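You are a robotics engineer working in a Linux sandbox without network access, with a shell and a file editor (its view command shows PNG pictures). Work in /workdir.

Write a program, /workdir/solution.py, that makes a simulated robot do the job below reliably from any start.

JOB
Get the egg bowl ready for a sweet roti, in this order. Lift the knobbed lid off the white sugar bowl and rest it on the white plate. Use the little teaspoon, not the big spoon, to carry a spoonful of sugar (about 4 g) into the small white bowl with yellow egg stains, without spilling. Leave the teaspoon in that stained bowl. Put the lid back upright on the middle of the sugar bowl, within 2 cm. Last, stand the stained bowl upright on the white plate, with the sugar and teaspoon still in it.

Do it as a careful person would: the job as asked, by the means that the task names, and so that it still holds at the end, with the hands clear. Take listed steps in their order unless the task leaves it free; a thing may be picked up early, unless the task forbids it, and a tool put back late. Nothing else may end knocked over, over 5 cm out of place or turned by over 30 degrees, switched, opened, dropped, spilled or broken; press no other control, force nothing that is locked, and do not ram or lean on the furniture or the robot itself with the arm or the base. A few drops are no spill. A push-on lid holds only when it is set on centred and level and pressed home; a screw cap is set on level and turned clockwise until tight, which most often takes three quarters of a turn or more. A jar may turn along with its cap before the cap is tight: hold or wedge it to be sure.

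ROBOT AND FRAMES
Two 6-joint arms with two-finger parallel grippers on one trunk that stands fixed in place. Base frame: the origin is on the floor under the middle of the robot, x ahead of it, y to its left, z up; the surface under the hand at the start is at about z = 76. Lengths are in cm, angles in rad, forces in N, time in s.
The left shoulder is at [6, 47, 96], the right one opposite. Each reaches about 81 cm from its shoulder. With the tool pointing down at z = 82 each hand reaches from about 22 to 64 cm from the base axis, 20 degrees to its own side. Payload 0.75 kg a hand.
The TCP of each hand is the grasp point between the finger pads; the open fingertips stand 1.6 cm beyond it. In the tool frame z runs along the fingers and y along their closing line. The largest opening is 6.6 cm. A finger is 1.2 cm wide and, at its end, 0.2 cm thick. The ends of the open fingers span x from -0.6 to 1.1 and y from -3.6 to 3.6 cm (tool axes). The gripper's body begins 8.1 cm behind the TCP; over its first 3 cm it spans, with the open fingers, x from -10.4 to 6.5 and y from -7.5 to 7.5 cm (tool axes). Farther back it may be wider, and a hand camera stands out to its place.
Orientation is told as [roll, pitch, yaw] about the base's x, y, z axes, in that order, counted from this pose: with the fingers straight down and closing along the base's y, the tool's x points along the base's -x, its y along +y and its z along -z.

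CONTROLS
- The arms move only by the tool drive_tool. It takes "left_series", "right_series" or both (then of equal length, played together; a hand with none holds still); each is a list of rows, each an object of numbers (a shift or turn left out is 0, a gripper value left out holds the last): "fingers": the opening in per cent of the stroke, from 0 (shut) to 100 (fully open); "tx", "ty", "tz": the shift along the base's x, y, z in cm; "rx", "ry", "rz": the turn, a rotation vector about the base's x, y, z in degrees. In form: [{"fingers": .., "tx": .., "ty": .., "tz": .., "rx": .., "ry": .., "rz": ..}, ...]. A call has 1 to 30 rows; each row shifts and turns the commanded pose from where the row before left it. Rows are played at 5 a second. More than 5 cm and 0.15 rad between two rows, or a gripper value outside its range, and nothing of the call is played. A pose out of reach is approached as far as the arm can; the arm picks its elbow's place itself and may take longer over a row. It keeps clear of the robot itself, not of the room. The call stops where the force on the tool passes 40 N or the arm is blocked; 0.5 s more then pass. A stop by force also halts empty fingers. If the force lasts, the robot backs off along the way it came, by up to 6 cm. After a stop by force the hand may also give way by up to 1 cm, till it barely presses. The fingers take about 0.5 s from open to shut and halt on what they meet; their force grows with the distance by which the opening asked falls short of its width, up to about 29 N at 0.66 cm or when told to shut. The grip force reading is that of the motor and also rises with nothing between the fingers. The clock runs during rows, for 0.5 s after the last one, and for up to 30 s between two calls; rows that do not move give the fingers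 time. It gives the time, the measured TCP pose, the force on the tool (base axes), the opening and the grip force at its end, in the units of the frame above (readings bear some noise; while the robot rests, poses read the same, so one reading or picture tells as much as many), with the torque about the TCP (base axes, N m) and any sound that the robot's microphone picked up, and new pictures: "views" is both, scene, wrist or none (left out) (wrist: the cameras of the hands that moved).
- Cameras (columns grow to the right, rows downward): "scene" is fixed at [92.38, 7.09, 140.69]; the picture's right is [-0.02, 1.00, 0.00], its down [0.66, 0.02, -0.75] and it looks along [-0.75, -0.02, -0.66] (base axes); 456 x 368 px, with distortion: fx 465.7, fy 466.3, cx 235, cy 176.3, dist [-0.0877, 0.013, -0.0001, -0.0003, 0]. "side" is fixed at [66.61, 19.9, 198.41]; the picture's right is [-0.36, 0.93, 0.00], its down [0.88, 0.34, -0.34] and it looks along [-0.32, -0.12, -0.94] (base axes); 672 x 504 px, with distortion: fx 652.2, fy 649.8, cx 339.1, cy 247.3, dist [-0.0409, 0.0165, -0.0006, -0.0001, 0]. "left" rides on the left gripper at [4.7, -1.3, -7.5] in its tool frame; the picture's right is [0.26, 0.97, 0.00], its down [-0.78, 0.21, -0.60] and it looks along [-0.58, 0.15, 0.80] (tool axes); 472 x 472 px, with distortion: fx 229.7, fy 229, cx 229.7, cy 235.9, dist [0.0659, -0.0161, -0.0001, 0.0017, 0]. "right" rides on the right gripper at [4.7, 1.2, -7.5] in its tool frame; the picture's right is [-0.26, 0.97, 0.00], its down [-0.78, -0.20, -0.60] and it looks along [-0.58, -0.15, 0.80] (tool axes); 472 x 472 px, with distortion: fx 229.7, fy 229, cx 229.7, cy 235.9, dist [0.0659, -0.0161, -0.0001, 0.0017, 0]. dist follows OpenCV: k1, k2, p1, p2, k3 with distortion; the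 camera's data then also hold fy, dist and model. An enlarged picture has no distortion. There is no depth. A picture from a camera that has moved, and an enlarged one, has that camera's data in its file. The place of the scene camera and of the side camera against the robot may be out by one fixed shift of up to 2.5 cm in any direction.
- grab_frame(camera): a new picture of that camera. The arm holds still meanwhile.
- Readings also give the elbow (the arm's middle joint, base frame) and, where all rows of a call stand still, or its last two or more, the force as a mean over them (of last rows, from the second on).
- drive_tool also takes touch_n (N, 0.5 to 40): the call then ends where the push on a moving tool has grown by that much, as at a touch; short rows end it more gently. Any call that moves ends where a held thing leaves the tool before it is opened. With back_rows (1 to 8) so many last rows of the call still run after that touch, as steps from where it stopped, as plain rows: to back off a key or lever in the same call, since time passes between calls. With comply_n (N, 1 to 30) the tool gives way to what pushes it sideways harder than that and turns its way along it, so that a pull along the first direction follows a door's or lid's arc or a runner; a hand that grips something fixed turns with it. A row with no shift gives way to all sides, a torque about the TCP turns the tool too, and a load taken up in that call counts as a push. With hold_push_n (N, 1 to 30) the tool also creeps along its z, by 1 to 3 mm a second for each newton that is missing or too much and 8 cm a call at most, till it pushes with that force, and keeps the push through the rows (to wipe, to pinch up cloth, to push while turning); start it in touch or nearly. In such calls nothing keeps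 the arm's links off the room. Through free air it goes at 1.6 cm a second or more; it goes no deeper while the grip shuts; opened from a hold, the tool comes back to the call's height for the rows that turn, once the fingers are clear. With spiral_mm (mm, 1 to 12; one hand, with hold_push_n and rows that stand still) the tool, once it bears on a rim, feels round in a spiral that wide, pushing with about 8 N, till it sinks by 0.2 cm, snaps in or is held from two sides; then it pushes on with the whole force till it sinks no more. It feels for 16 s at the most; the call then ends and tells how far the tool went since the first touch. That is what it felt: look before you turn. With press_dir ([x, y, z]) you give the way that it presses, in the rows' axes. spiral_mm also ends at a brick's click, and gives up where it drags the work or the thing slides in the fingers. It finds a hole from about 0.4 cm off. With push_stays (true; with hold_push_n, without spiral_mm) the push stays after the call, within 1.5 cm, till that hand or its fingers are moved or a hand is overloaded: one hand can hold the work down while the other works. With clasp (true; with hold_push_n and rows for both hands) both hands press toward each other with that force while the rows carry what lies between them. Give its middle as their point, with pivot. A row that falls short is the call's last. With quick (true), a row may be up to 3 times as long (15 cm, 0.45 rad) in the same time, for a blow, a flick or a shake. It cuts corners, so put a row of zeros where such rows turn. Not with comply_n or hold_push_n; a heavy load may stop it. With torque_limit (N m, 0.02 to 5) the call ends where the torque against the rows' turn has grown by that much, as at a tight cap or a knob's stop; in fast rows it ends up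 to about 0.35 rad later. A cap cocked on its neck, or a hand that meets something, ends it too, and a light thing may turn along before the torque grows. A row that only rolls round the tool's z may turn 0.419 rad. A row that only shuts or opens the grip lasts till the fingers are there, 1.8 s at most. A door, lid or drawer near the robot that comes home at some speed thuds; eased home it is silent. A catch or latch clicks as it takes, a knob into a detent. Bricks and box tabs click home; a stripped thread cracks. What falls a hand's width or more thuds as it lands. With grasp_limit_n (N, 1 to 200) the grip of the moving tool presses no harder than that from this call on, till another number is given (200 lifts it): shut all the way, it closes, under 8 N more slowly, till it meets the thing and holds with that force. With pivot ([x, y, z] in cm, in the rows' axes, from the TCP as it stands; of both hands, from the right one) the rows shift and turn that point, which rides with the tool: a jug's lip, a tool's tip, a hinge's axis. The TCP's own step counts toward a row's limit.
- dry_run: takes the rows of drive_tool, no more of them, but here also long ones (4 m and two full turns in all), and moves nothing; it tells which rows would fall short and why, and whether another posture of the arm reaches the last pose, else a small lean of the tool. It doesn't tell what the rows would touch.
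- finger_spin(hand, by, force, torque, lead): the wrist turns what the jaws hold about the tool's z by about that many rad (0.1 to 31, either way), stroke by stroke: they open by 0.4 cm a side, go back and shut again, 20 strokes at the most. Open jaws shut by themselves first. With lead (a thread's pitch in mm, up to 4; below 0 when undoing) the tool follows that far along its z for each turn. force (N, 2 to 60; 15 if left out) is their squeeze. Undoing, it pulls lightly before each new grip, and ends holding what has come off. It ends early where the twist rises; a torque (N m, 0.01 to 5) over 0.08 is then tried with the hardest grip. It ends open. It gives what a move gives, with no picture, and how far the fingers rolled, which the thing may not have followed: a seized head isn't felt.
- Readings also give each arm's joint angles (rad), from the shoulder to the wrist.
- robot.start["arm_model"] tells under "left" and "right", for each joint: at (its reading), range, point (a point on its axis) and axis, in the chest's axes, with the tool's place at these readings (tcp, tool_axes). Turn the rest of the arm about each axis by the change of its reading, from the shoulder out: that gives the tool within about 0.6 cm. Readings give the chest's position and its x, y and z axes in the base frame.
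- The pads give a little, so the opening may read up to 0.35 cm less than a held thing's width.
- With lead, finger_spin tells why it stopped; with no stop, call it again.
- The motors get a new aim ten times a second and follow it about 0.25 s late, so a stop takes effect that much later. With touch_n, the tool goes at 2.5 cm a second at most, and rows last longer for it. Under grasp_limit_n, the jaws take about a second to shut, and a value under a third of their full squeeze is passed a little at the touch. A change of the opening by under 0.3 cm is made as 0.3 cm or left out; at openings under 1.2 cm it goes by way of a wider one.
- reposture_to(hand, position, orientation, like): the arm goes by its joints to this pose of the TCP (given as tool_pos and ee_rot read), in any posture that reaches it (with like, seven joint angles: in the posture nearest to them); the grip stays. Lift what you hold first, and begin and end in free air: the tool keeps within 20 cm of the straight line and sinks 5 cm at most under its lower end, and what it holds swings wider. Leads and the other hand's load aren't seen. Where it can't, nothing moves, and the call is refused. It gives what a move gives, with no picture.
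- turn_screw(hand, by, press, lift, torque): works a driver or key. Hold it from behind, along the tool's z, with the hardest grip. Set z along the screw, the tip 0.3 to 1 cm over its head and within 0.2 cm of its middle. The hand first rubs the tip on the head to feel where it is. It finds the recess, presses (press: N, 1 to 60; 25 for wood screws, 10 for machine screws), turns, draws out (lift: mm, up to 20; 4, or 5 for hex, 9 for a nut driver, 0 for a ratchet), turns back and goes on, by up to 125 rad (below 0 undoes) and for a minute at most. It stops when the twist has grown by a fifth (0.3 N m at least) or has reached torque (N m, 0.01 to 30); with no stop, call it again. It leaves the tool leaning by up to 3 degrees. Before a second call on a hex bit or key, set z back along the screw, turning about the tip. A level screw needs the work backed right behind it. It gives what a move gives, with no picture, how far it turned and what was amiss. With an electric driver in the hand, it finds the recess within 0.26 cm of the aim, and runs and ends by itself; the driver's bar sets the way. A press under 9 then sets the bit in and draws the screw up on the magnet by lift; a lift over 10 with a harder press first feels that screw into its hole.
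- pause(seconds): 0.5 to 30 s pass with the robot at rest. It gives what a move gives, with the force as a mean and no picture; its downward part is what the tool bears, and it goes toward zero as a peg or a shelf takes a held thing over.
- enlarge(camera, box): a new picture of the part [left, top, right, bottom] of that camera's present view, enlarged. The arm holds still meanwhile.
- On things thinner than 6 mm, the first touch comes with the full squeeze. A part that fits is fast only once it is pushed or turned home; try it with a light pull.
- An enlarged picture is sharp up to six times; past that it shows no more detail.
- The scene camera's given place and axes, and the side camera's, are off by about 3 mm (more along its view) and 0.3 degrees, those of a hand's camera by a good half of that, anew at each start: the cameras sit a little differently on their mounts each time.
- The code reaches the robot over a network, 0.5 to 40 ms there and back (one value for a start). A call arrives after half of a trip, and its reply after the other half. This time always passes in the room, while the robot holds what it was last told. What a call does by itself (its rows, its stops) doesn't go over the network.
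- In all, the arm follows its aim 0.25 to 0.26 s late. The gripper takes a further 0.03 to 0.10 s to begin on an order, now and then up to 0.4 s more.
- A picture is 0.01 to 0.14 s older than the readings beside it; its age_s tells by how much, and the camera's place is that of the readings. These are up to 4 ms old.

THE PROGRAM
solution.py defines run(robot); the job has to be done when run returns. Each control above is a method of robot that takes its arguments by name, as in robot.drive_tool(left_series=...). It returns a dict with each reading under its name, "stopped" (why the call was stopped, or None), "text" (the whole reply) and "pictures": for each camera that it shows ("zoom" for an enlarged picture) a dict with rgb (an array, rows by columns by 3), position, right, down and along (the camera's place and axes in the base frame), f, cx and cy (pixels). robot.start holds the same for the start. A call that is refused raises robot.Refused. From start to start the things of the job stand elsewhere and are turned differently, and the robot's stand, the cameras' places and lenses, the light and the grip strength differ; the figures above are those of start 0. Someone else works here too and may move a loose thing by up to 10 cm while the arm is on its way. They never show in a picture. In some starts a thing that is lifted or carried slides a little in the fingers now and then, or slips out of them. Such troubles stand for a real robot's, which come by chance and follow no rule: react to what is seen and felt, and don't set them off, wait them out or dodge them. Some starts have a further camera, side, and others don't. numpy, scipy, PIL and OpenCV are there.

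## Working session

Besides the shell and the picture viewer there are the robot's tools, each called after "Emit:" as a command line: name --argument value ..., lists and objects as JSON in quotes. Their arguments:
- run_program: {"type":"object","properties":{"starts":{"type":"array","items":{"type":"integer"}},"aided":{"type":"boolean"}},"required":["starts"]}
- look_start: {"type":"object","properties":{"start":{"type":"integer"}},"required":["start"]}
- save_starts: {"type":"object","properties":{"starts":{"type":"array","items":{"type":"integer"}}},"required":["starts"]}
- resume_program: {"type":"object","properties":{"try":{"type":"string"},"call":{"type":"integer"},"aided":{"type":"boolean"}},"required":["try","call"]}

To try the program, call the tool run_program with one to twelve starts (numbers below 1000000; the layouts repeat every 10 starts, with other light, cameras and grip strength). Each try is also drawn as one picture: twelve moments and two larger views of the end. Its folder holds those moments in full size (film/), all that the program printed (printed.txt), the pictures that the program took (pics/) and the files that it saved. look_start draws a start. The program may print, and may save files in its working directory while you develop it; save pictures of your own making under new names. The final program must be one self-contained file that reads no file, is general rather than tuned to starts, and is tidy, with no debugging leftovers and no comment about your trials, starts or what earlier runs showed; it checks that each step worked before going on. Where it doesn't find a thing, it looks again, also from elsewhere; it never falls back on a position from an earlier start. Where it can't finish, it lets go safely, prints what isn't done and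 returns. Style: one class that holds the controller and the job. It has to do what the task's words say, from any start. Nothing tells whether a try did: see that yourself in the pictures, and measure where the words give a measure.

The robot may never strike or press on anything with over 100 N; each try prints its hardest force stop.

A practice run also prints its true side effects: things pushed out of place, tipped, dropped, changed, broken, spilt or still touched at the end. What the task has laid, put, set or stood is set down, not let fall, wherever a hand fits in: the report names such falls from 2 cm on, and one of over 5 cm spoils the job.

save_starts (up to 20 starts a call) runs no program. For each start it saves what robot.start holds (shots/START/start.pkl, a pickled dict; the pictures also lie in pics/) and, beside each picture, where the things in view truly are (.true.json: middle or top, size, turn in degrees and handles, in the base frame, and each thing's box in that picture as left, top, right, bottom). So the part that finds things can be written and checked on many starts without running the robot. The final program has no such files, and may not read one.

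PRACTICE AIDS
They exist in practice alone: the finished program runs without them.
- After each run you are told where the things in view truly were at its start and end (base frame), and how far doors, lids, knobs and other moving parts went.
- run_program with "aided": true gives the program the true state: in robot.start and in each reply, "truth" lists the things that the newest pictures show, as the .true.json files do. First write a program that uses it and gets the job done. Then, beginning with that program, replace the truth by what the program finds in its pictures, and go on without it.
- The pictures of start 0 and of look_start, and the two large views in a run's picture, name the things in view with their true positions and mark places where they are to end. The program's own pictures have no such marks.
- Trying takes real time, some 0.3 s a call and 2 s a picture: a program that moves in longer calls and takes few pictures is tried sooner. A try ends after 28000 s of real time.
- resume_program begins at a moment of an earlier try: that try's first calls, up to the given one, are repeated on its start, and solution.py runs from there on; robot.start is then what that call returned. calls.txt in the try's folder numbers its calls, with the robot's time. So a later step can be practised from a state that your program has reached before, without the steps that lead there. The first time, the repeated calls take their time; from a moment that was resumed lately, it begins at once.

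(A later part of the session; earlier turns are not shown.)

```bash
cd /workdir && cat runs/015_start6/log.txt | cut -c1-220 | head -120; ls runs/015_start6 | head -80
```

```text
   6.0 go l [25.0,38.0,102.0] err [0.14,-0.08,0.04] F [10.0,-7.0,6.0] w 6.6 dt 6
  11.9 go r [25.0,-38.0,102.0] err [0.05,-0.03,-0.05] F [9.0,6.0,6.0] w 6.6 dt 6
  11.9 obs 1 scene   |
  11.9   passes bowl True 0.63 col 1.00 [48.5,-0.4,76.0]
  11.9 FIND 2 scene bowl True 0.92/1.0 0.40/1.0 0.37/1.0 0.36/1.0 [48.9,-1.5,76.0] None
  11.9 obs 3 scene bowl 0.92/141 st 0.3 | bowl[-0.1,0.5,-0.0]
  11.9   passes pot True 0.67 col 1.00 [43.0,-14.6,76.0]
  11.9   passes pot True 0.38 col 1.00 [43.3,-15.4,76.0]
  11.9   passes pot True 0.32 col 1.00 [44.3,-17.5,76.0]
  11.9 FIND 4 scene pot True 0.83/1.0 0.83/1.0 0.35/1.0 0.83/1.0 [43.1,-14.9,76.0] None
  11.9 obs 5 scene bowl 0.93/138 lid 0.74/101 pot 0.82/77 st 0.5 | lid[0.1,0.1,0.0] pot[0.1,0.1,0.1] bowl[0.0,0.2,-0.0]
  11.9   passes plate True 0.86 col 0.85 [41.3,22.8,76.0]
  11.9   passes plate True 0.47 col 0.85 [40.0,23.4,76.0]
  11.9   passes plate True 0.43 col 0.85 [38.6,21.0,76.0]
  11.9 FIND 6 scene plate True 0.91/1.0 0.91/1.0 0.91/1.0 0.27/1.0 [41.2,22.8,76.0] None
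  11.9 obs 7 scene bowl 0.92/143 lid 0.74/101 pot 0.82/78 plate 0.91/94 st 0.2 | lid[0.1,0.2,0.0] plate[-0.1,0.2,-0.0] pot[0.1,0.2,0.1] bowl[0.0,0.2,-0.0]
  11.9   passes spoon True 0.61  [42.9,41.1,76.0]
  11.9   passes spoon True 0.60  [44.0,41.1,76.0]
  11.9   passes spoon True 0.58  [37.9,32.5,76.0]
  11.9   passes spoon False 0.57  [39.9,41.1,76.0]
  11.9 FIND 8 scene spoon True 0.53/1.0 0.53/1.0 0.46/1.0 0.46/1.0 [41.9,40.5,76.0] None
  11.9 > move lid plate
  11.9 DUMP 01move
  11.9  obs 9 scene bowl 0.95/65 plate 0.97/95 -spoon 0.35/153 st 1.5 | lid[0.1,0.2,0.0] plate[-0.0,0.3,-0.0] spoon[9.8,40.9,-0.0] pot[0.1,0.2,0.1] bowl[0.1,0.3,-0.1]
  11.9  obs 10 scene bowl 0.93/143 lid 0.83/101 pot 0.78/78 plate 0.95/79 st 0.5 | lid[0.1,0.3,0.0] plate[-0.0,0.3,-0.0] spoon[9.8,40.9,-0.0] pot[0.1,0.2,0.1] bowl[0.1,0.3,-0.0]
  11.9  > pick left lid [0.91] 0.0
  11.9   > sight_in left
  20.4    go l [39.1,41.2,97.4] err [0.04,0.09,-0.03] F [-13.0,2.0,-4.0] w 6.6 dt 8
  20.4    obs 11 left -plate 0.37/49 -spoon 0.38/140 st 1.8 | lid[0.1,0.3,0.0] plate[-0.0,0.3,-0.0] spoon[9.8,40.9,-0.0] pot[0.1,0.2,0.1] bowl[0.1,0.3,-0.0]
  22.1    go l [40.3,40.9,92.6] err [0.08,0.09,-0.13] F [3.0,0.0,7.0] w 6.6 dt 2
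  22.1    obs 12 left plate 0.56/16 -spoon 0.36/140 st 1.7 | lid[0.2,1.4,0.0] plate[0.1,1.4,0.0] spoon[9.9,42.1,-0.0] pot[0.2,1.4,0.1] bowl[0.2,1.4,-0.0]
  27.9   go l [41.8,-11.4,95.2] err [0.08,-0.21,0.08] F [-13.0,20.0,0.0] w 6.6 dt 6
  27.9   obs 13 left -bowl 0.92/7 lid 0.69/59 -pot 0.74/4 st 3.2 | lid[-0.6,-0.4,-0.0] plate[-0.8,-0.3,0.0] spoon[8.9,40.4,-0.0] pot[-0.6,-0.4,0.0] bowl[-0.6,-0.4,-0.0]
  29.8   grip l 4.0 4.01
  31.7   go l [40.6,-12.4,87.8] err [-0.25,0.02,-0.04] F [-2.0,3.0,4.0] w 4.01 dt 2
  31.7   obs 14 left -bowl 0.66/9 lid 0.65/96 pot 0.56/41 st 3.4 | lid[-0.1,0.0,-0.0] plate[-0.1,0.1,-0.0] spoon[9.5,40.8,-0.0] pot[-0.0,0.0,0.0] bowl[-0.0,0.0,-0.0]
  33.8   go l [42.2,-13.7,86.3] err [0.04,0.16,0.04] F [-13.0,24.0,2.0] w 4.01 dt 2
  33.8   obs 15 left lid 0.62/95 pot 0.47/39 st 1.1 | lid[0.0,0.0,-0.0] plate[-0.1,0.1,0.0] spoon[9.5,40.8,-0.0] pot[0.0,-0.0,0.0] bowl[0.0,-0.0,-0.0]
  37.5   go l [42.9,-14.8,85.3] err [-0.07,-0.09,0.12] F [4.0,-9.0,-3.0] w 4.01 dt 4
  38.9   grip l 0 1.87
  38.9  > set_down left plate
  50.5   go l [41.0,22.8,82.8] err [-0.09,0.26,-0.25] F [-0.0,-0.0,7.0] w 1.85 dt 12
  51.5   go l [41.0,22.8,82.8] err [-0.03,-0.03,-0.07] F [-2.0,3.0,-10.0] w 1.85 dt 1
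  51.5   obs 16 left bowl 0.60/24 lid 0.55/92 -pot 0.24/12 plate 0.85/26 st 3.4 | lid[-0.5,0.9,0.0]t1/2 plate[-0.1,0.6,-0.0] spoon[9.4,41.3,-0.0] pot[-0.0,0.4,0.0] bowl[-0.0,0.4,-0.0]
  53.5   go l [40.9,23.2,81.4] err [0.12,-0.06,0.14] F [-10.0,5.0,6.0] w 1.85 dt 2
  53.5   obs 17 left bowl 0.58/22 lid 0.56/93 plate 0.60/26 st 1.6 | lid[-0.5,0.9,0.1]t1/3 plate[-0.2,0.6,-0.0] spoon[9.3,41.3,-0.0] pot[-0.1,0.4,0.0] bowl[-0.1,0.4,-0.0]
  56.6   go l [40.8,23.2,81.3] err [-0.05,-0.08,-0.06] F [3.0,-1.0,-6.0] w 1.85 dt 3
  58.8   go l [40.8,23.2,80.1] err [0.36,-0.29,0.52] F [-10.0,5.0,12.0] w 1.85 dt 2
  58.8   > release left [0.9,-0.4,0.0,41.6,0.4,0.9,0.0,22.8,0.0,0.0,1.0,70.8,0.0,0.0,0.0,1.0] [0.4, 0.4, 0.05, 0.01, 0.01, 0] plate
  60.9    grip l 3.17 3.14
  63.0    go l [38.9,24.5,82.8] err [0.14,-0.02,-0.01] F [8.0,-6.0,-12.0] w 3.14 dt 2
  64.8    go l [38.9,24.6,87.0] err [0.1,-0.01,0.11] F [6.0,-4.0,-11.0] w 3.14 dt 2
  66.6    grip l 6.6 6.55
  66.6  obs 18 left bowl 0.62/72 lid 0.63/64 pot 0.56/27 plate 0.84/39 st 2.4 | lid[-0.2,0.6,0.0] plate[-0.2,0.5,-0.0] spoon[9.3,41.3,-0.0] pot[-0.1,0.3,0.0] bowl[-0.1,0.4,-0.0]
  66.6  obs 19 scene bowl 0.96/65 lid 0.66/118 plate 0.94/95 -spoon 0.28/153 st 1.2 | lid[-0.1,0.5,0.0] plate[-0.1,0.5,-0.0] spoon[9.4,41.3,-0.0] pot[0.0,0.4,0.0] bowl[0.0,0.4,-0.0]
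  66.6  obs 20 scene bowl 0.94/68 lid 0.67/118 plate 0.95/95 -spoon 0.26/153 st 0.8 | lid[-0.1,0.5,-0.0] plate[-0.1,0.5,-0.0] spoon[9.4,41.3,-0.0] pot[0.0,0.4,0.0] bowl[0.0,0.4,-0.0]
  66.6 > add_sugar
  66.6 DUMP 02add_sugar
  66.6  > take_spoon
  66.6   obs 21 scene lid 0.63/118 plate 0.92/95 -spoon 0.31/153 st 0.8 | lid[-0.1,0.5,-0.0] plate[-0.0,0.5,-0.0] spoon[9.5,41.3,-0.0] pot[0.1,0.4,0.0] bowl[0.1,0.4,-0.0]
  66.6     passes spoon False 0.56  [43.7,44.5,76.0]
  66.6     passes spoon False 0.55  [48.1,44.6,76.0]
  66.6   FIND 22 scene spoon False 0.45/1.0 0.45/1.0 0.46/1.0 0.41/1.0  
  66.6   obs 23 side lid 0.92/88 plate 0.67/44 -spoon 0.17/140 st 2.2 | lid[-0.0,0.5,0.0] plate[-0.0,0.5,-0.0] spoon[9.5,41.2,-0.0] pot[0.1,0.4,0.0] bowl[0.1,0.4,-0.0]
  66.6     passes spoon True 0.50  [42.8,43.9,76.0]
  66.6     passes spoon True 0.46  [44.1,44.0,76.0]
  66.6     passes spoon False 0.40  [40.3,43.3,76.0]
  66.6   FIND 24 side spoon True 0.58/0.9 0.59/0.9 0.37/1.0 0.50/1.0 [42.9,44.0,76.0] None
  66.6   > turn_spoon
  66.6    SETBACK turn_spoon there is no room to turn the teaspoon round
calls.txt
film
film.png
log.txt
o001_scene.jpg
o002_find_bowl.jpg
o003_scene.jpg
o004_find_pot.jpg
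o005_scene.jpg
o006_find_plate.jpg
o007_scene.jpg
o008_find_spoon.jpg
o009_scene.jpg
o010_scene.jpg
o011_left.jpg
o012_left.jpg
o013_left.jpg
o014_left.jpg
o015_left.jpg
o016_left.jpg
o017_left.jpg
o018_left.jpg
o019_scene.jpg
o020_scene.jpg
o021_scene.jpg
o022_find_spoon.jpg
o023_side.jpg
o024_find_spoon.jpg
pics
printed.txt
solution.py
state_01move.pkl
state_02add_sugar.pkl
```

```bash
cd /workdir && sed -n 420,880p core.py
```

```text
        """Follow joint angles. In free air the miss teaches the arm's bias, and is trimmed to `within` cm."""
        arm, goal = self.arms[hand], keys[-1]
        for attempt in range(5):
            self.follow(hand, keys, speed)
            if free:
                miss = np.clip(self.joints(hand) - goal, -.012, .012)
                arm.bias = np.clip(arm.bias + (.4 if attempt else .2) * miss, -BIAS_LIMIT, BIAS_LIMIT)
            a, b = self.tool(hand), self.forward(hand, goal)
            if within is None or max(np.linalg.norm(a[:3, 3] - b[:3, 3]),
                                     8 * np.linalg.norm(rotation_between(a, b))) < within:
                return
            keys, speed = [goal], .5

    def grip(self, hand, opening, rows=3):
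        self.now = self.robot.drive_tool(**{hand + "_series": [{"fingers": 100 * opening / 6.6}] * rows})
        return self.now[hand + "_gripper_width"]

    # ------------------------------------------------------------------ estimate

    def forget(self, name, spread):
        slot = SLOTS[name]
        self.mean[slot] = 0
        self.cov[slot, :] = self.cov[:, slot] = 0
        self.cov[slot, slot] = np.diag(np.square(spread) + 1e-8)

    def put(self, name, pose, spread, holder=None):
        """Believe a thing to be at a pose, give or take `spread` in its own axes, riding with its holder."""
        local = inverse(self.frame(holder)) @ pose
        self.things[name] = SimpleNamespace(holder=holder, pose=local)
        self.forget(name, spread)

    def loosen(self, name, spread, about=None):
        """Allow for a thing having moved by `spread`, given in the axes of the pose `about`."""
        local = np.eye(4) if about is None else inverse(self.frame(name)) @ about
        axes = local[:3, :3]
        ways = np.block([[axes, np.cross(local[:3, 3], axes.T).T], [np.zeros((3, 3)), axes]]) * spread
        self.cov[SLOTS[name], SLOTS[name]] += ways @ ways.T

    def frame(self, name, reading=None, state=None):
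        """The pose of a hand or a thing."""
        state = self.mean if state is None else state
        if name is None:
            return np.eye(4)
        if name in HANDS:
            return self.tool(name, reading, state)
        thing = self.things[name]
        return self.frame(thing.holder, reading, state) @ thing.pose @ nudge(state[SLOTS[name]])

    def where(self, name, point=(0, 0, 0)):
        return apply(self.frame(name), point)

    def slots(self, name):
        """The entries of the state that the pose of a camera, hand or thing depends on."""
        if name is None:
            return set()
        own = set(range(SLOTS[name].start, SLOTS[name].stop))
        if name in HANDS:
            return own | self.slots(name + " play")
        return own | (self.slots(self.things[name].holder) if name in self.things else set())

    def view(self, camera, picture):
        placed = np.eye(4)
        u, _, v = np.linalg.svd(np.c_[picture["right"], picture["down"], picture["along"]])
        placed[:3, :3], placed[:3, 3] = u @ v, picture["position"]
        image = np.asarray(picture["rgb"], np.float32)
        view = SimpleNamespace(
            camera=camera, reading=self.now, image=image, smooth=cv2.GaussianBlur(image, (0, 0), 1.0),
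            placed=inverse(self.read_pose(camera)) @ placed if camera in HANDS else placed,
            focal=np.array([picture["f"], picture.get("fy", picture["f"])]),
            centre=np.array([picture["cx"], picture["cy"]]), dist=np.array(picture.get("dist", np.zeros(5))),
            clear=np.zeros(image.shape[:2], np.float32))
        view.clear[3:-3, 3:-3] = 1
        if camera in HANDS:
            self.mask_fingers(view)
            self.loosen_play(camera)
        view.edges = edge_field(image, 1.0)
        view.wide_edges = edge_field(image, 1.8) * view.clear[..., None]
        return view

    def mask_fingers(self, view):
        half = view.reading[view.camera + "_gripper_width"] / 2
        for side in (-1, 1):
            corners = [(x, side * (half + y), z) for z, xs, ys in (
                (1.65, (-.35, .95), (-.05, .5)), (-3, (-1.5, 2.2), (-.05, 2.4)), (-5.8, (-2, 2.9), (-.05, 4.5)))
                for x in xs for y in ys]
            pixels = project(view, apply(inverse(view.placed), corners))
            cv2.fillConvexPoly(view.clear, cv2.convexHull(np.round(pixels).astype(np.int32)), 0)

    def loosen_play(self, hand):
        """What was learnt about the joints' play holds only near the posture in which it was seen."""
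        arm, slot, joints = self.arms[hand], SLOTS[hand + " play"], self.read_joints(hand)
        keep = 0.0 if arm.seen_at is None else .97 * np.exp(-np.linalg.norm(joints - arm.seen_at) / 1.5)
        arm.seen_at = joints
        self.mean[slot] *= keep
        self.cov[slot, :] *= keep
        self.cov[:, slot] *= keep
        self.cov[slot, slot] += np.diag((1 - keep ** 2) * JOINT_PLAY ** 2)

    def eye(self, view, state=None):
        state = self.mean if state is None else state
        if view.camera in HANDS:
            return self.tool(view.camera, view.reading, state) @ view.placed
        error = state[SLOTS[view.camera]]
        return shift(*error[:3]) @ view.placed @ turn(*error[3:])

    def pixels(self, view, points):
        return project(view, apply(inverse(self.eye(view)), points))

    def unhidden(self, points, eye, poses):
        """Which points none of the round things at these poses hides from the eye."""
        rays = points[:, None] + unit(eye - points)[:, None] * np.linspace(.3, 4.4, 60)[:, None] ** 2
        keep = np.ones(len(points), bool)
        for name in poses.keys() & self.shapes.keys():
            keep &= ~inside(self.shapes[name], apply(inverse(poses[name]), rays)).any(1)
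        return keep

    def contour(self, name, eye, poses):
        """Points and normals, in its own frame, of what the eye sees of a thing's outline."""
        own = apply(inverse(poses[name]), eye)
        points, normals = spoon_outline(own) if name == "spoon" else round_outline(self.shapes[name], own)
        keep = self.unhidden(apply(poses[name], points), eye, poses)
        return points[keep], normals[keep]

    def outline(self, view, names, state):
        """The unhidden outlines of things in a view, and how they move with the state."""
        eye = self.eye(view, state)
        poses = {name: self.frame(name, view.reading, state) for name in self.things}
        parts = []
        for index, name in enumerate(names):
            seen = inverse(eye) @ poses[name]
            points, normals = self.contour(name, eye[:3, 3], poses)
            ahead = apply(seen, points)[:, 2] > 2
            points, normals = points[ahead], normals[ahead]
            moves = np.zeros((len(points), 3, len(state)))
            for i in self.slots(name) | self.slots(view.camera):
                tried = state.copy()
                tried[i] += 1e-4
                moved = inverse(self.eye(view, tried)) @ self.frame(name, view.reading, tried)
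                moves[:, :, i] = apply((moved - seen) / 1e-4, points)
            parts.append((apply(seen, points), normals @ seen[:3, :3].T, moves, np.full(len(points), index)))
        points, normals, moves, owner = (np.concatenate(part) for part in zip(*parts))
        pixels = project(view, points)
        lens = np.stack([(project(view, points + 1e-3 * axis) - pixels) / 1e-3 for axis in np.eye(3)], -1)
        across = unit(np.einsum("nij,nj->ni", lens, normals))
        return SimpleNamespace(points=points, moves=moves, owner=owner, pixels=pixels, across=across,
                               slope=np.einsum("ni,nij,njk->nk", across, lens, moves),
                               white=np.array([name != "spoon" for name in names])[owner])

    def find_edges(self, view, line, reach):
        """For each outline point: the way to the best edge across it, that edge's worth, and whether it is in sight."""
        steps = np.arange(-reach - .5, reach + .51, .5)
        comb = line.pixels[:, None] + line.across[:, None] * steps[:, None]
        along = (line.across[:, ::-1] * [1, -1])[:, None]
        colours = sum(sample(view.smooth, comb + k * along) for k in (-1.5, 0, 1.5)) / 3
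        rise = np.linalg.norm(colours[:, 2:] - colours[:, :-2], axis=2)
        agree = (sample(view.edges, comb[:, 1:-1]) * doubled(line.across)[:, None]).sum(2)
        peak = (rise[:, 1:-1] >= rise[:, 2:]) & (rise[:, 1:-1] > rise[:, :-2])
        worth = peak * np.clip(agree[:, 1:-1] / .6, 0, 1) * (sample(view.clear, comb[:, 2:-2]) > .99)
        best = (worth * rise[:, 1:-1] ** .3 * np.exp(-.5 * (steps[2:-2] / reach) ** 2)).argmax(1)
        rows = np.arange(len(best))
        a, b, c = (rise[rows, best + k] for k in range(3))
        gap = steps[best + 2] + .5 * np.clip(.5 * (a - c) / (a - 2 * b + c - 1e-6), -1, 1)
        dark = sample(view.smooth, line.pixels - 2.5 * line.across).max(1) < 70
        sight = (sample(view.clear, line.pixels) > .99) & ~(dark & line.white)
        return gap, worth[rows, best] * sight, sight

    def guesses(self, view, names, root):
        """A few states, out of all that are likely, at which the outlines lie best on the picture's edges."""
        line = self.outline(view, names, self.mean)
        size = np.array(view.clear.shape[::-1])
        near = np.nonzero((np.abs(line.pixels - size / 2) < size / 2 + 40).all(1))[0]
        if len(near) < 12:
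            return []
        random = np.random.default_rng(0)
        near = random.permutation(near)[:160]
        _, sway, axes = np.linalg.svd(line.slope[near] @ root / np.sqrt(len(near)), full_matrices=False)
        count = int((sway > .5).sum())
        if sway[0] < 1:
            return [self.mean]
        sway, axes = sway[:count], root @ axes[:count].T
        moves = (line.moves[near] @ axes).reshape(-1, count).astype(np.float32)
        wanted = doubled(line.across[near])
        tries = random.normal(size=(int(np.clip(60 * np.prod(np.maximum(sway / 1.5, 1)), 400, 8000)), count)) * 1.2
        for step in (4, 3, 2, 1.4, 1, .7):
            points = line.points[near] + (tries.astype(np.float32) @ moves.T).reshape(len(tries), -1, 3)
            score = (sample(view.wide_edges, project(view, points)) * wanted).sum((1, 2)) - .5 * (tries ** 2).sum(1)
            leaders = []
            for i in np.argsort(-score)[:600]:
                if len(leaders) < 12 and all(np.linalg.norm((tries[i] - k) * sway) > max(step, 2.5) for k in leaders):
                    leaders.append(tries[i])
            noise = random.normal(size=(len(leaders) * 60, count)) * np.minimum(.6, step / sway / np.sqrt(count / 2))
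            tries = np.vstack([leaders, np.repeat(leaders, 60, 0) + noise])
        return [self.mean + axes @ leader for leader in leaders[:3]]

    def refine(self, view, names, state, root):
        """Draw the outlines onto the picture's edges, starting from a state."""
        z = np.linalg.solve(root, state - self.mean)
        for reach in (4, 3, 2):
            line = self.outline(view, names, self.mean + root @ z)
            gap, worth, sight = self.find_edges(view, line, reach)
            slope, begin = line.slope @ root, z
            for _ in range(4):
                miss = gap - slope @ (z - begin)
                weight = worth / (1 + (miss / (.3 * reach)) ** 2) / 2.0 ** 2
                sure = slope.T @ (slope * weight[:, None]) + np.eye(len(z))
                z = z + np.linalg.solve(sure, slope.T @ (weight * miss) - z)
        hit = worth * np.exp(-.5 * ((gap - slope @ (z - begin)) / 1.0) ** 2)
        total = np.bincount(line.owner, minlength=len(names))
        seen = np.bincount(line.owner, sight, len(names))
        hits = np.bincount(line.owner, hit, len(names))
        return SimpleNamespace(state=self.mean + root @ z, cov=root @ np.linalg.solve(sure, root.T),
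                               score=hit.sum() - .3 * sight.sum() - z @ z, strain=float(np.sqrt(z @ z)),
                               sight=dict(zip(names, seen / np.maximum(total, 1))), points=dict(zip(names, seen)),
                               match=dict(zip(names, hits / np.maximum(seen, 1))))

    def root(self):
        return np.linalg.cholesky(self.cov + 1e-10 * np.eye(len(self.mean)))

    def fit(self, view, names):
        """The best agreement of the estimate with a picture; None if the things are out of its view."""
        root = self.root()
        fits = [self.refine(view, names, state, root) for state in self.guesses(view, names, root)]
        return max(fits, key=lambda fit: fit.score, default=None)

    def accept(self, fit):
        self.mean, self.cov = fit.state, (fit.cov + fit.cov.T) / 2

    def picture(self, camera):
        return self.view(camera, self.robot.grab_frame(camera=camera)["pictures"][camera])

    def close_up(self, whole, point, radius):
        """An enlarged picture of a fixed camera round a point; None if the point is out of its view."""
        seen = apply(inverse(self.eye(whole)), point)
        middle, half = project(whole, seen), radius * whole.focal[0] / max(seen[2], 1)
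        size = np.array(whole.clear.shape[::-1])
        if not ((middle > 0) & (middle < size)).all():
            return None
        box = np.r_[np.maximum(middle - half, 0), np.minimum(middle + half, size)].astype(int).tolist()
        return self.view(whole.camera, self.robot.enlarge(camera=whole.camera, box=box)["pictures"]["zoom"])

    # ------------------------------------------------------------------ search

    def riders(self, name):
        """A thing and what rests on it."""
        return [name] + [other for other, thing in self.things.items() if thing.holder == name]

    def scan(self, view, name, base, middle, reach):
        """The places within `reach` of a middle where a thing, posed there as `base`, best explains the edges."""
        eye = self.eye(view)
        back, size = inverse(eye), np.array(view.clear.shape[::-1])
        yaws = np.arange(0, 2 * np.pi, np.pi / 36) if name == "spoon" else [0.0]
        turns = np.array([turn(z=yaw)[:3, :3] for yaw in yaws])
        steps = np.linspace(-2, 2, 15)[1:] - 1 / 7
        offsets = np.stack(np.meshgrid(steps, steps), -1).reshape(-1, 2).astype(np.float32)
        rest = {other: self.things[other].pose for other in self.riders(name)[1:] if other in self.shapes}
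        cells = np.arange(-4 * np.ceil(reach / 4 - .5), reach + 2, 4)
        found = []
        for cell in (middle + [x, y, 0] for x in cells for y in cells if np.hypot(x, y) < reach + 2):
            centre = apply(back, cell)
            if centre[2] < 3 or (np.abs(project(view, centre) - size / 2) > .6 * size).any():
                continue
            poses = {name: base, **{other: base @ pose for other, pose in rest.items()}}
            source = apply(base, (0, 0, 100)) if name == "spoon" else eye[:3, 3] - cell
            lines = [(poses[part], *self.contour(part, source, poses)) for part in poses]
            points = np.vstack([apply(pose, points) for pose, points, _ in lines])
            along = np.cross(np.vstack([normals @ pose[:3, :3].T for pose, _, normals in lines]), unit(points - source))
            some = slice(None, None, len(points) // 50 + 1)
            points, along = points[some] @ turns.transpose(0, 2, 1) + cell, along[some] @ turns.transpose(0, 2, 1)
            pixels = project(view, apply(back, points))
            ways = [(project(view, apply(back, points + .01 * way)) - pixels) * 100 for way in (*np.eye(3)[:2], along)]
            moved = pixels.astype(np.float32) + np.tensordot(offsets, np.array(ways[:2], np.float32), 1)
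            score = -np.einsum("oypk,ypk->oy", sample(view.wide_edges, moved), doubled(unit(ways[2]))) / points.shape[1]
            best, yaw = np.unravel_index(score.argmax(), score.shape)
            found.append((score[best, yaw], shift(*cell + [*offsets[best], 0]) @ turn(z=yaws[yaw]) @ base))
        places = []
        for score, pose in sorted(found, key=lambda item: -item[0]):
            if all(np.abs(pose - other).max() > .8 for _, other in places):
                places.append((score, pose))
        return places

    def colouring(self, view, name):
        """The share of a round thing's visible surface that has its colour: yellow inside the bowl, else white."""
        eye, poses = self.eye(view)[:3, 3], {other: self.frame(other, view.reading) for other in self.things}
        points = self.surfaces[name][::3]
        if name == "bowl":
            points = points[(points[:, 2] < 5) & inside(self.shapes[name], points - [0, 0, .2])]
        elif name == "pot":
            points = points[~inside(self.shapes[name], points * [1.04, 1.04, 1])]
        points = apply(poses[name], points)
        pixels = self.pixels(view, points[self.unhidden(points, eye, poses)])
        colours = sample(view.smooth, pixels[sample(view.clear, pixels) > .99]) if len(pixels) else []
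        if len(colours) < 10:
            return 0.0
        red, green, blue = colours.T
        tint = np.ptp(colours, axis=1) / (colours.max(1) + 1)
        if name == "bowl":
            return float(np.mean((tint > .2) & (green > blue) & (red > .9 * green)))
        return float(np.mean((tint < .22) & (colours.max(1) > 70)))

    def observe(self, view):
        """Correct the estimate by a picture. Returns the things that it shows where they are believed to be."""
        for hand, grip in self.grips.items():
            self.loosen(grip.name, SLIDE, self.tool(hand))
        names = list(self.things)
        while names:
            fit = self.fit(view, names)
            if fit is None:
                break
            astray = [name for name in names if fit.points[name] > 10 and fit.match[name] < .28]
            if not astray:
                seen = {name for name in names if fit.points[name] > 15 and fit.match[name] > SURE[name]}
                if seen:
                    self.accept(fit)
                if view.camera in HANDS and any(self.things[name].holder not in HANDS for name in seen):
                    self.arms[view.camera].sighted = True
                return seen
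            names = [name for name in names if name not in astray]
        return set()

    def hideouts(self, name):
        """Where a thing may be: (its pose there, round which point, how far off, how unsure, on what)."""
        flat, askew = [.4, .4, .01, 0, 0, .05 * (name == "spoon")], [.4, .4, .3, .08, .08, .05 * (name == "spoon")]
        if name not in self.things:
            return [(np.eye(4), WORK_MIDDLE, 40, flat, None)]
        last = upright(self.frame(name))
        base, middle = turn(z=bearing(last[:, 0])) @ shift(z=-FOOT[name]), np.r_[last[:2, 3], TABLE]
        places = [(base, middle, 16, flat, None)]
        if name in ("lid", "bowl"):
            places.append((shift(z=SEAT["plate"]) @ base, self.where("plate"), 2, flat, "plate"))
            places.append((shift(z=1.3) @ base, self.where("plate"), 6, askew, "plate"))
        if name == "lid":
            places.append((np.eye(4), self.where("pot"), 1, askew, "pot"))
        if name == "spoon":
            places += [(spoon_pose((0, 0, 0), 0, *lean), self.where(vessel), 1, askew, vessel)
                       for vessel, lean in (("bowl", (2, 1.4, 33)), ("pot", (2.2, 2.5, 39)))]
        return places

    def find(self, view, name):
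        """Search a picture for a thing and take up its new place. Returns whether it was found."""
        things, mean, cov = dict(self.things), self.mean.copy(), self.cov.copy()
        hideouts, found = self.hideouts(name), []
        if name == "pot" and "lid" not in self.things:
            self.put("lid", np.eye(4), [.08, .08, .02, .005, .005, 0])
            self.things["lid"].holder = "pot"
        places = [(score, pose, spread, holder) for base, middle, reach, spread, holder in hideouts
                  for score, pose in self.scan(view, name, base, middle, reach)[:4]]
        for score, pose, spread, holder in sorted(places, key=lambda place: -place[0])[:5]:
            self.put(name, pose, spread, holder)
            fit = self.fit(view, [part for part in self.riders(name) if part == name or part in self.shapes])
            if fit is None or fit.sight[name] < .4:
                continue
            match = sum(fit.match[part] * fit.points[part] for part in fit.match) / sum(fit.points.values())
            before, self.mean = self.mean, fit.state
            if match > FOUND[name] and self.passes_for(view, name, score):
                found.append((match * fit.sight[name] ** .3, fit.state, self.frame(name), spread, holder))
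            self.mean = before
        if not found:
            self.things, self.mean, self.cov = things, mean, cov
            return False
        _, state, pose, spread, holder = max(found, key=lambda item: item[0])
        prior, self.mean = self.mean, state
        self.put(name, pose, np.maximum(spread, [.5, .5, 0, 0, 0, 0] if holder else [4, 4, 0, 0, 0, 0]), holder)
        state, self.mean = self.mean, prior
        self.mean[SLOTS[name]] = 0
        self.accept(self.refine(view, [name], state, self.root()))
        return True

    def passes_for(self, view, name, score):
        """Whether a candidate has the thing's colour; for the teaspoon, whether it is not the big spoon."""
        if name != "spoon":
            return self.colouring(view, name) > .6
        big = self.scan(view, name, BIG_SPOON, np.r_[self.where(name)[:2], TABLE], 3)
        return not big or big[0][0] < score

    def lookout(self, hand, point, distance=30):
        """Joint angles from which a hand's camera looks at a point, as steeply as the arm's reach allows."""
        ray = np.array([4.7, 0, -7.5]) + distance * np.array([-.26, 0, .965])
        for tilt in np.radians([0, 10, 20, 30, 40, 50]):
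            joints = self.solve(hand, self.aim(hand, ray, point, tilt))
            if self.room(hand, joints) > .3:
                return joints
        return None

    def close_ups(self, point, radius=15):
        for whole in self.fixed:
            view = self.close_up(whole, point, radius)
            if view:
                yield view

    def views_of(self, point, hands, radius=15):
        """Pictures of a place from wherever they can be had: the fixed cameras, then the free hands."""
        yield from self.close_ups(point, radius)
        hands = sorted(hands, key=lambda hand: np.linalg.norm(point - self.arms[hand].shoulder))
        for offset, hand in product(([0, 0, 0], [-3, 10, 0], [-3, -10, 0], [0, 25, 0], [0, -22, 0]), hands):
            joints = self.lookout(hand, point + offset)
            if hand not in self.grips and joints is not None and self.make_way(hand, joints):
                self.travel(hand, joints)
                yield self.picture(hand)

    def confirm(self, name, views):
        """Go through pictures until one shows a thing. Returns whether it had to be searched for."""
        for view in views:
            if name in self.observe(view):
                return False
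            if name in self.things and self.things[name].holder in HANDS:
                self.loosen(name, 4 * SLIDE, self.tool(self.things[name].holder))
                if name in self.observe(view):
                    return False
            elif self.find(view, name):
                return True
        raise Setback("the %s was not found" % LABELS[name])

    def locate(self, name):
        known = name in self.things
        point = self.where(name, (0, 0, FOOT[name] + 1)) if known else WORK_MIDDLE
        moved = self.confirm(name, self.views_of(point, HANDS, 17 if known else 36))
        if not known or self.things[name].holder is None:
            feet = [(-6.2, 0, 0), (4.6, 0, 0)] if name == "spoon" else [(0, 0, 0)]
            self.table_points += [self.where(name, foot)[:2] for foot in feet]
        return moved

    def watch(self, hand, *names):
        """Look with a hand's camera, and with the fixed ones for what it misses; nothing may have been moved."""
        view = self.picture(hand)
        seen = self.observe(view)
        for name in names:
            if name not in seen:
                if name not in self.held() and self.find(view, name) or self.confirm(name, self.close_ups(
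                        self.where(name, (0, 0, FOOT[name] + 1)))):
                    raise Setback("the %s has been moved" % LABELS[name])

    def sight_in(self, hand):
        """Let a hand's camera see known things from well above, which tells where the hand truly is."""
        names = sorted(self.things, key=lambda name: np.linalg.norm(self.where(name) - self.arms[hand].shoulder))
        for name, distance in product(names, (30, 25)):
            joints = self.lookout(hand, self.where(name, (0, 0, FOOT[name])), distance)
            if not self.arms[hand].sighted and joints is not None and self.make_way(hand, joints):
                self.travel(hand, joints)
                self.observe(self.picture(hand))
        if not self.arms[hand].sighted:
            raise Setback("the %s hand's camera shows nothing known" % hand)

    # ------------------------------------------------------------------ planning

    def held(self):
        return {grip.name for grip in self.grips.values()}

    def cloud(self, without=()):
        """Points on the things and on the robot's own deck."""
        return np.vstack([DECK_EDGE, *(apply(self.frame(name), self.surfaces[name])
                                       for name in self.things if name not in without)])

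    def clearance(self, hand, keys, opening, touching=()):
        """The least gap round the gripper along joint angles; its fingers may come near the things it is touching."""
        others, everything = self.cloud({*touching, *self.held()}), self.cloud(self.held())
        boxes = [(GRIPPER_BODY, everything)] + [
            ((x0, x1, opening / 2 + y, z0, z1), others) for x0, x1, y, z0, z1 in FINGER_BOXES]
        least = 5.0
        for joints in keys:
            pose = self.forward(hand, joints)
            for (x0, x1, y, z0, z1), points in boxes:
```

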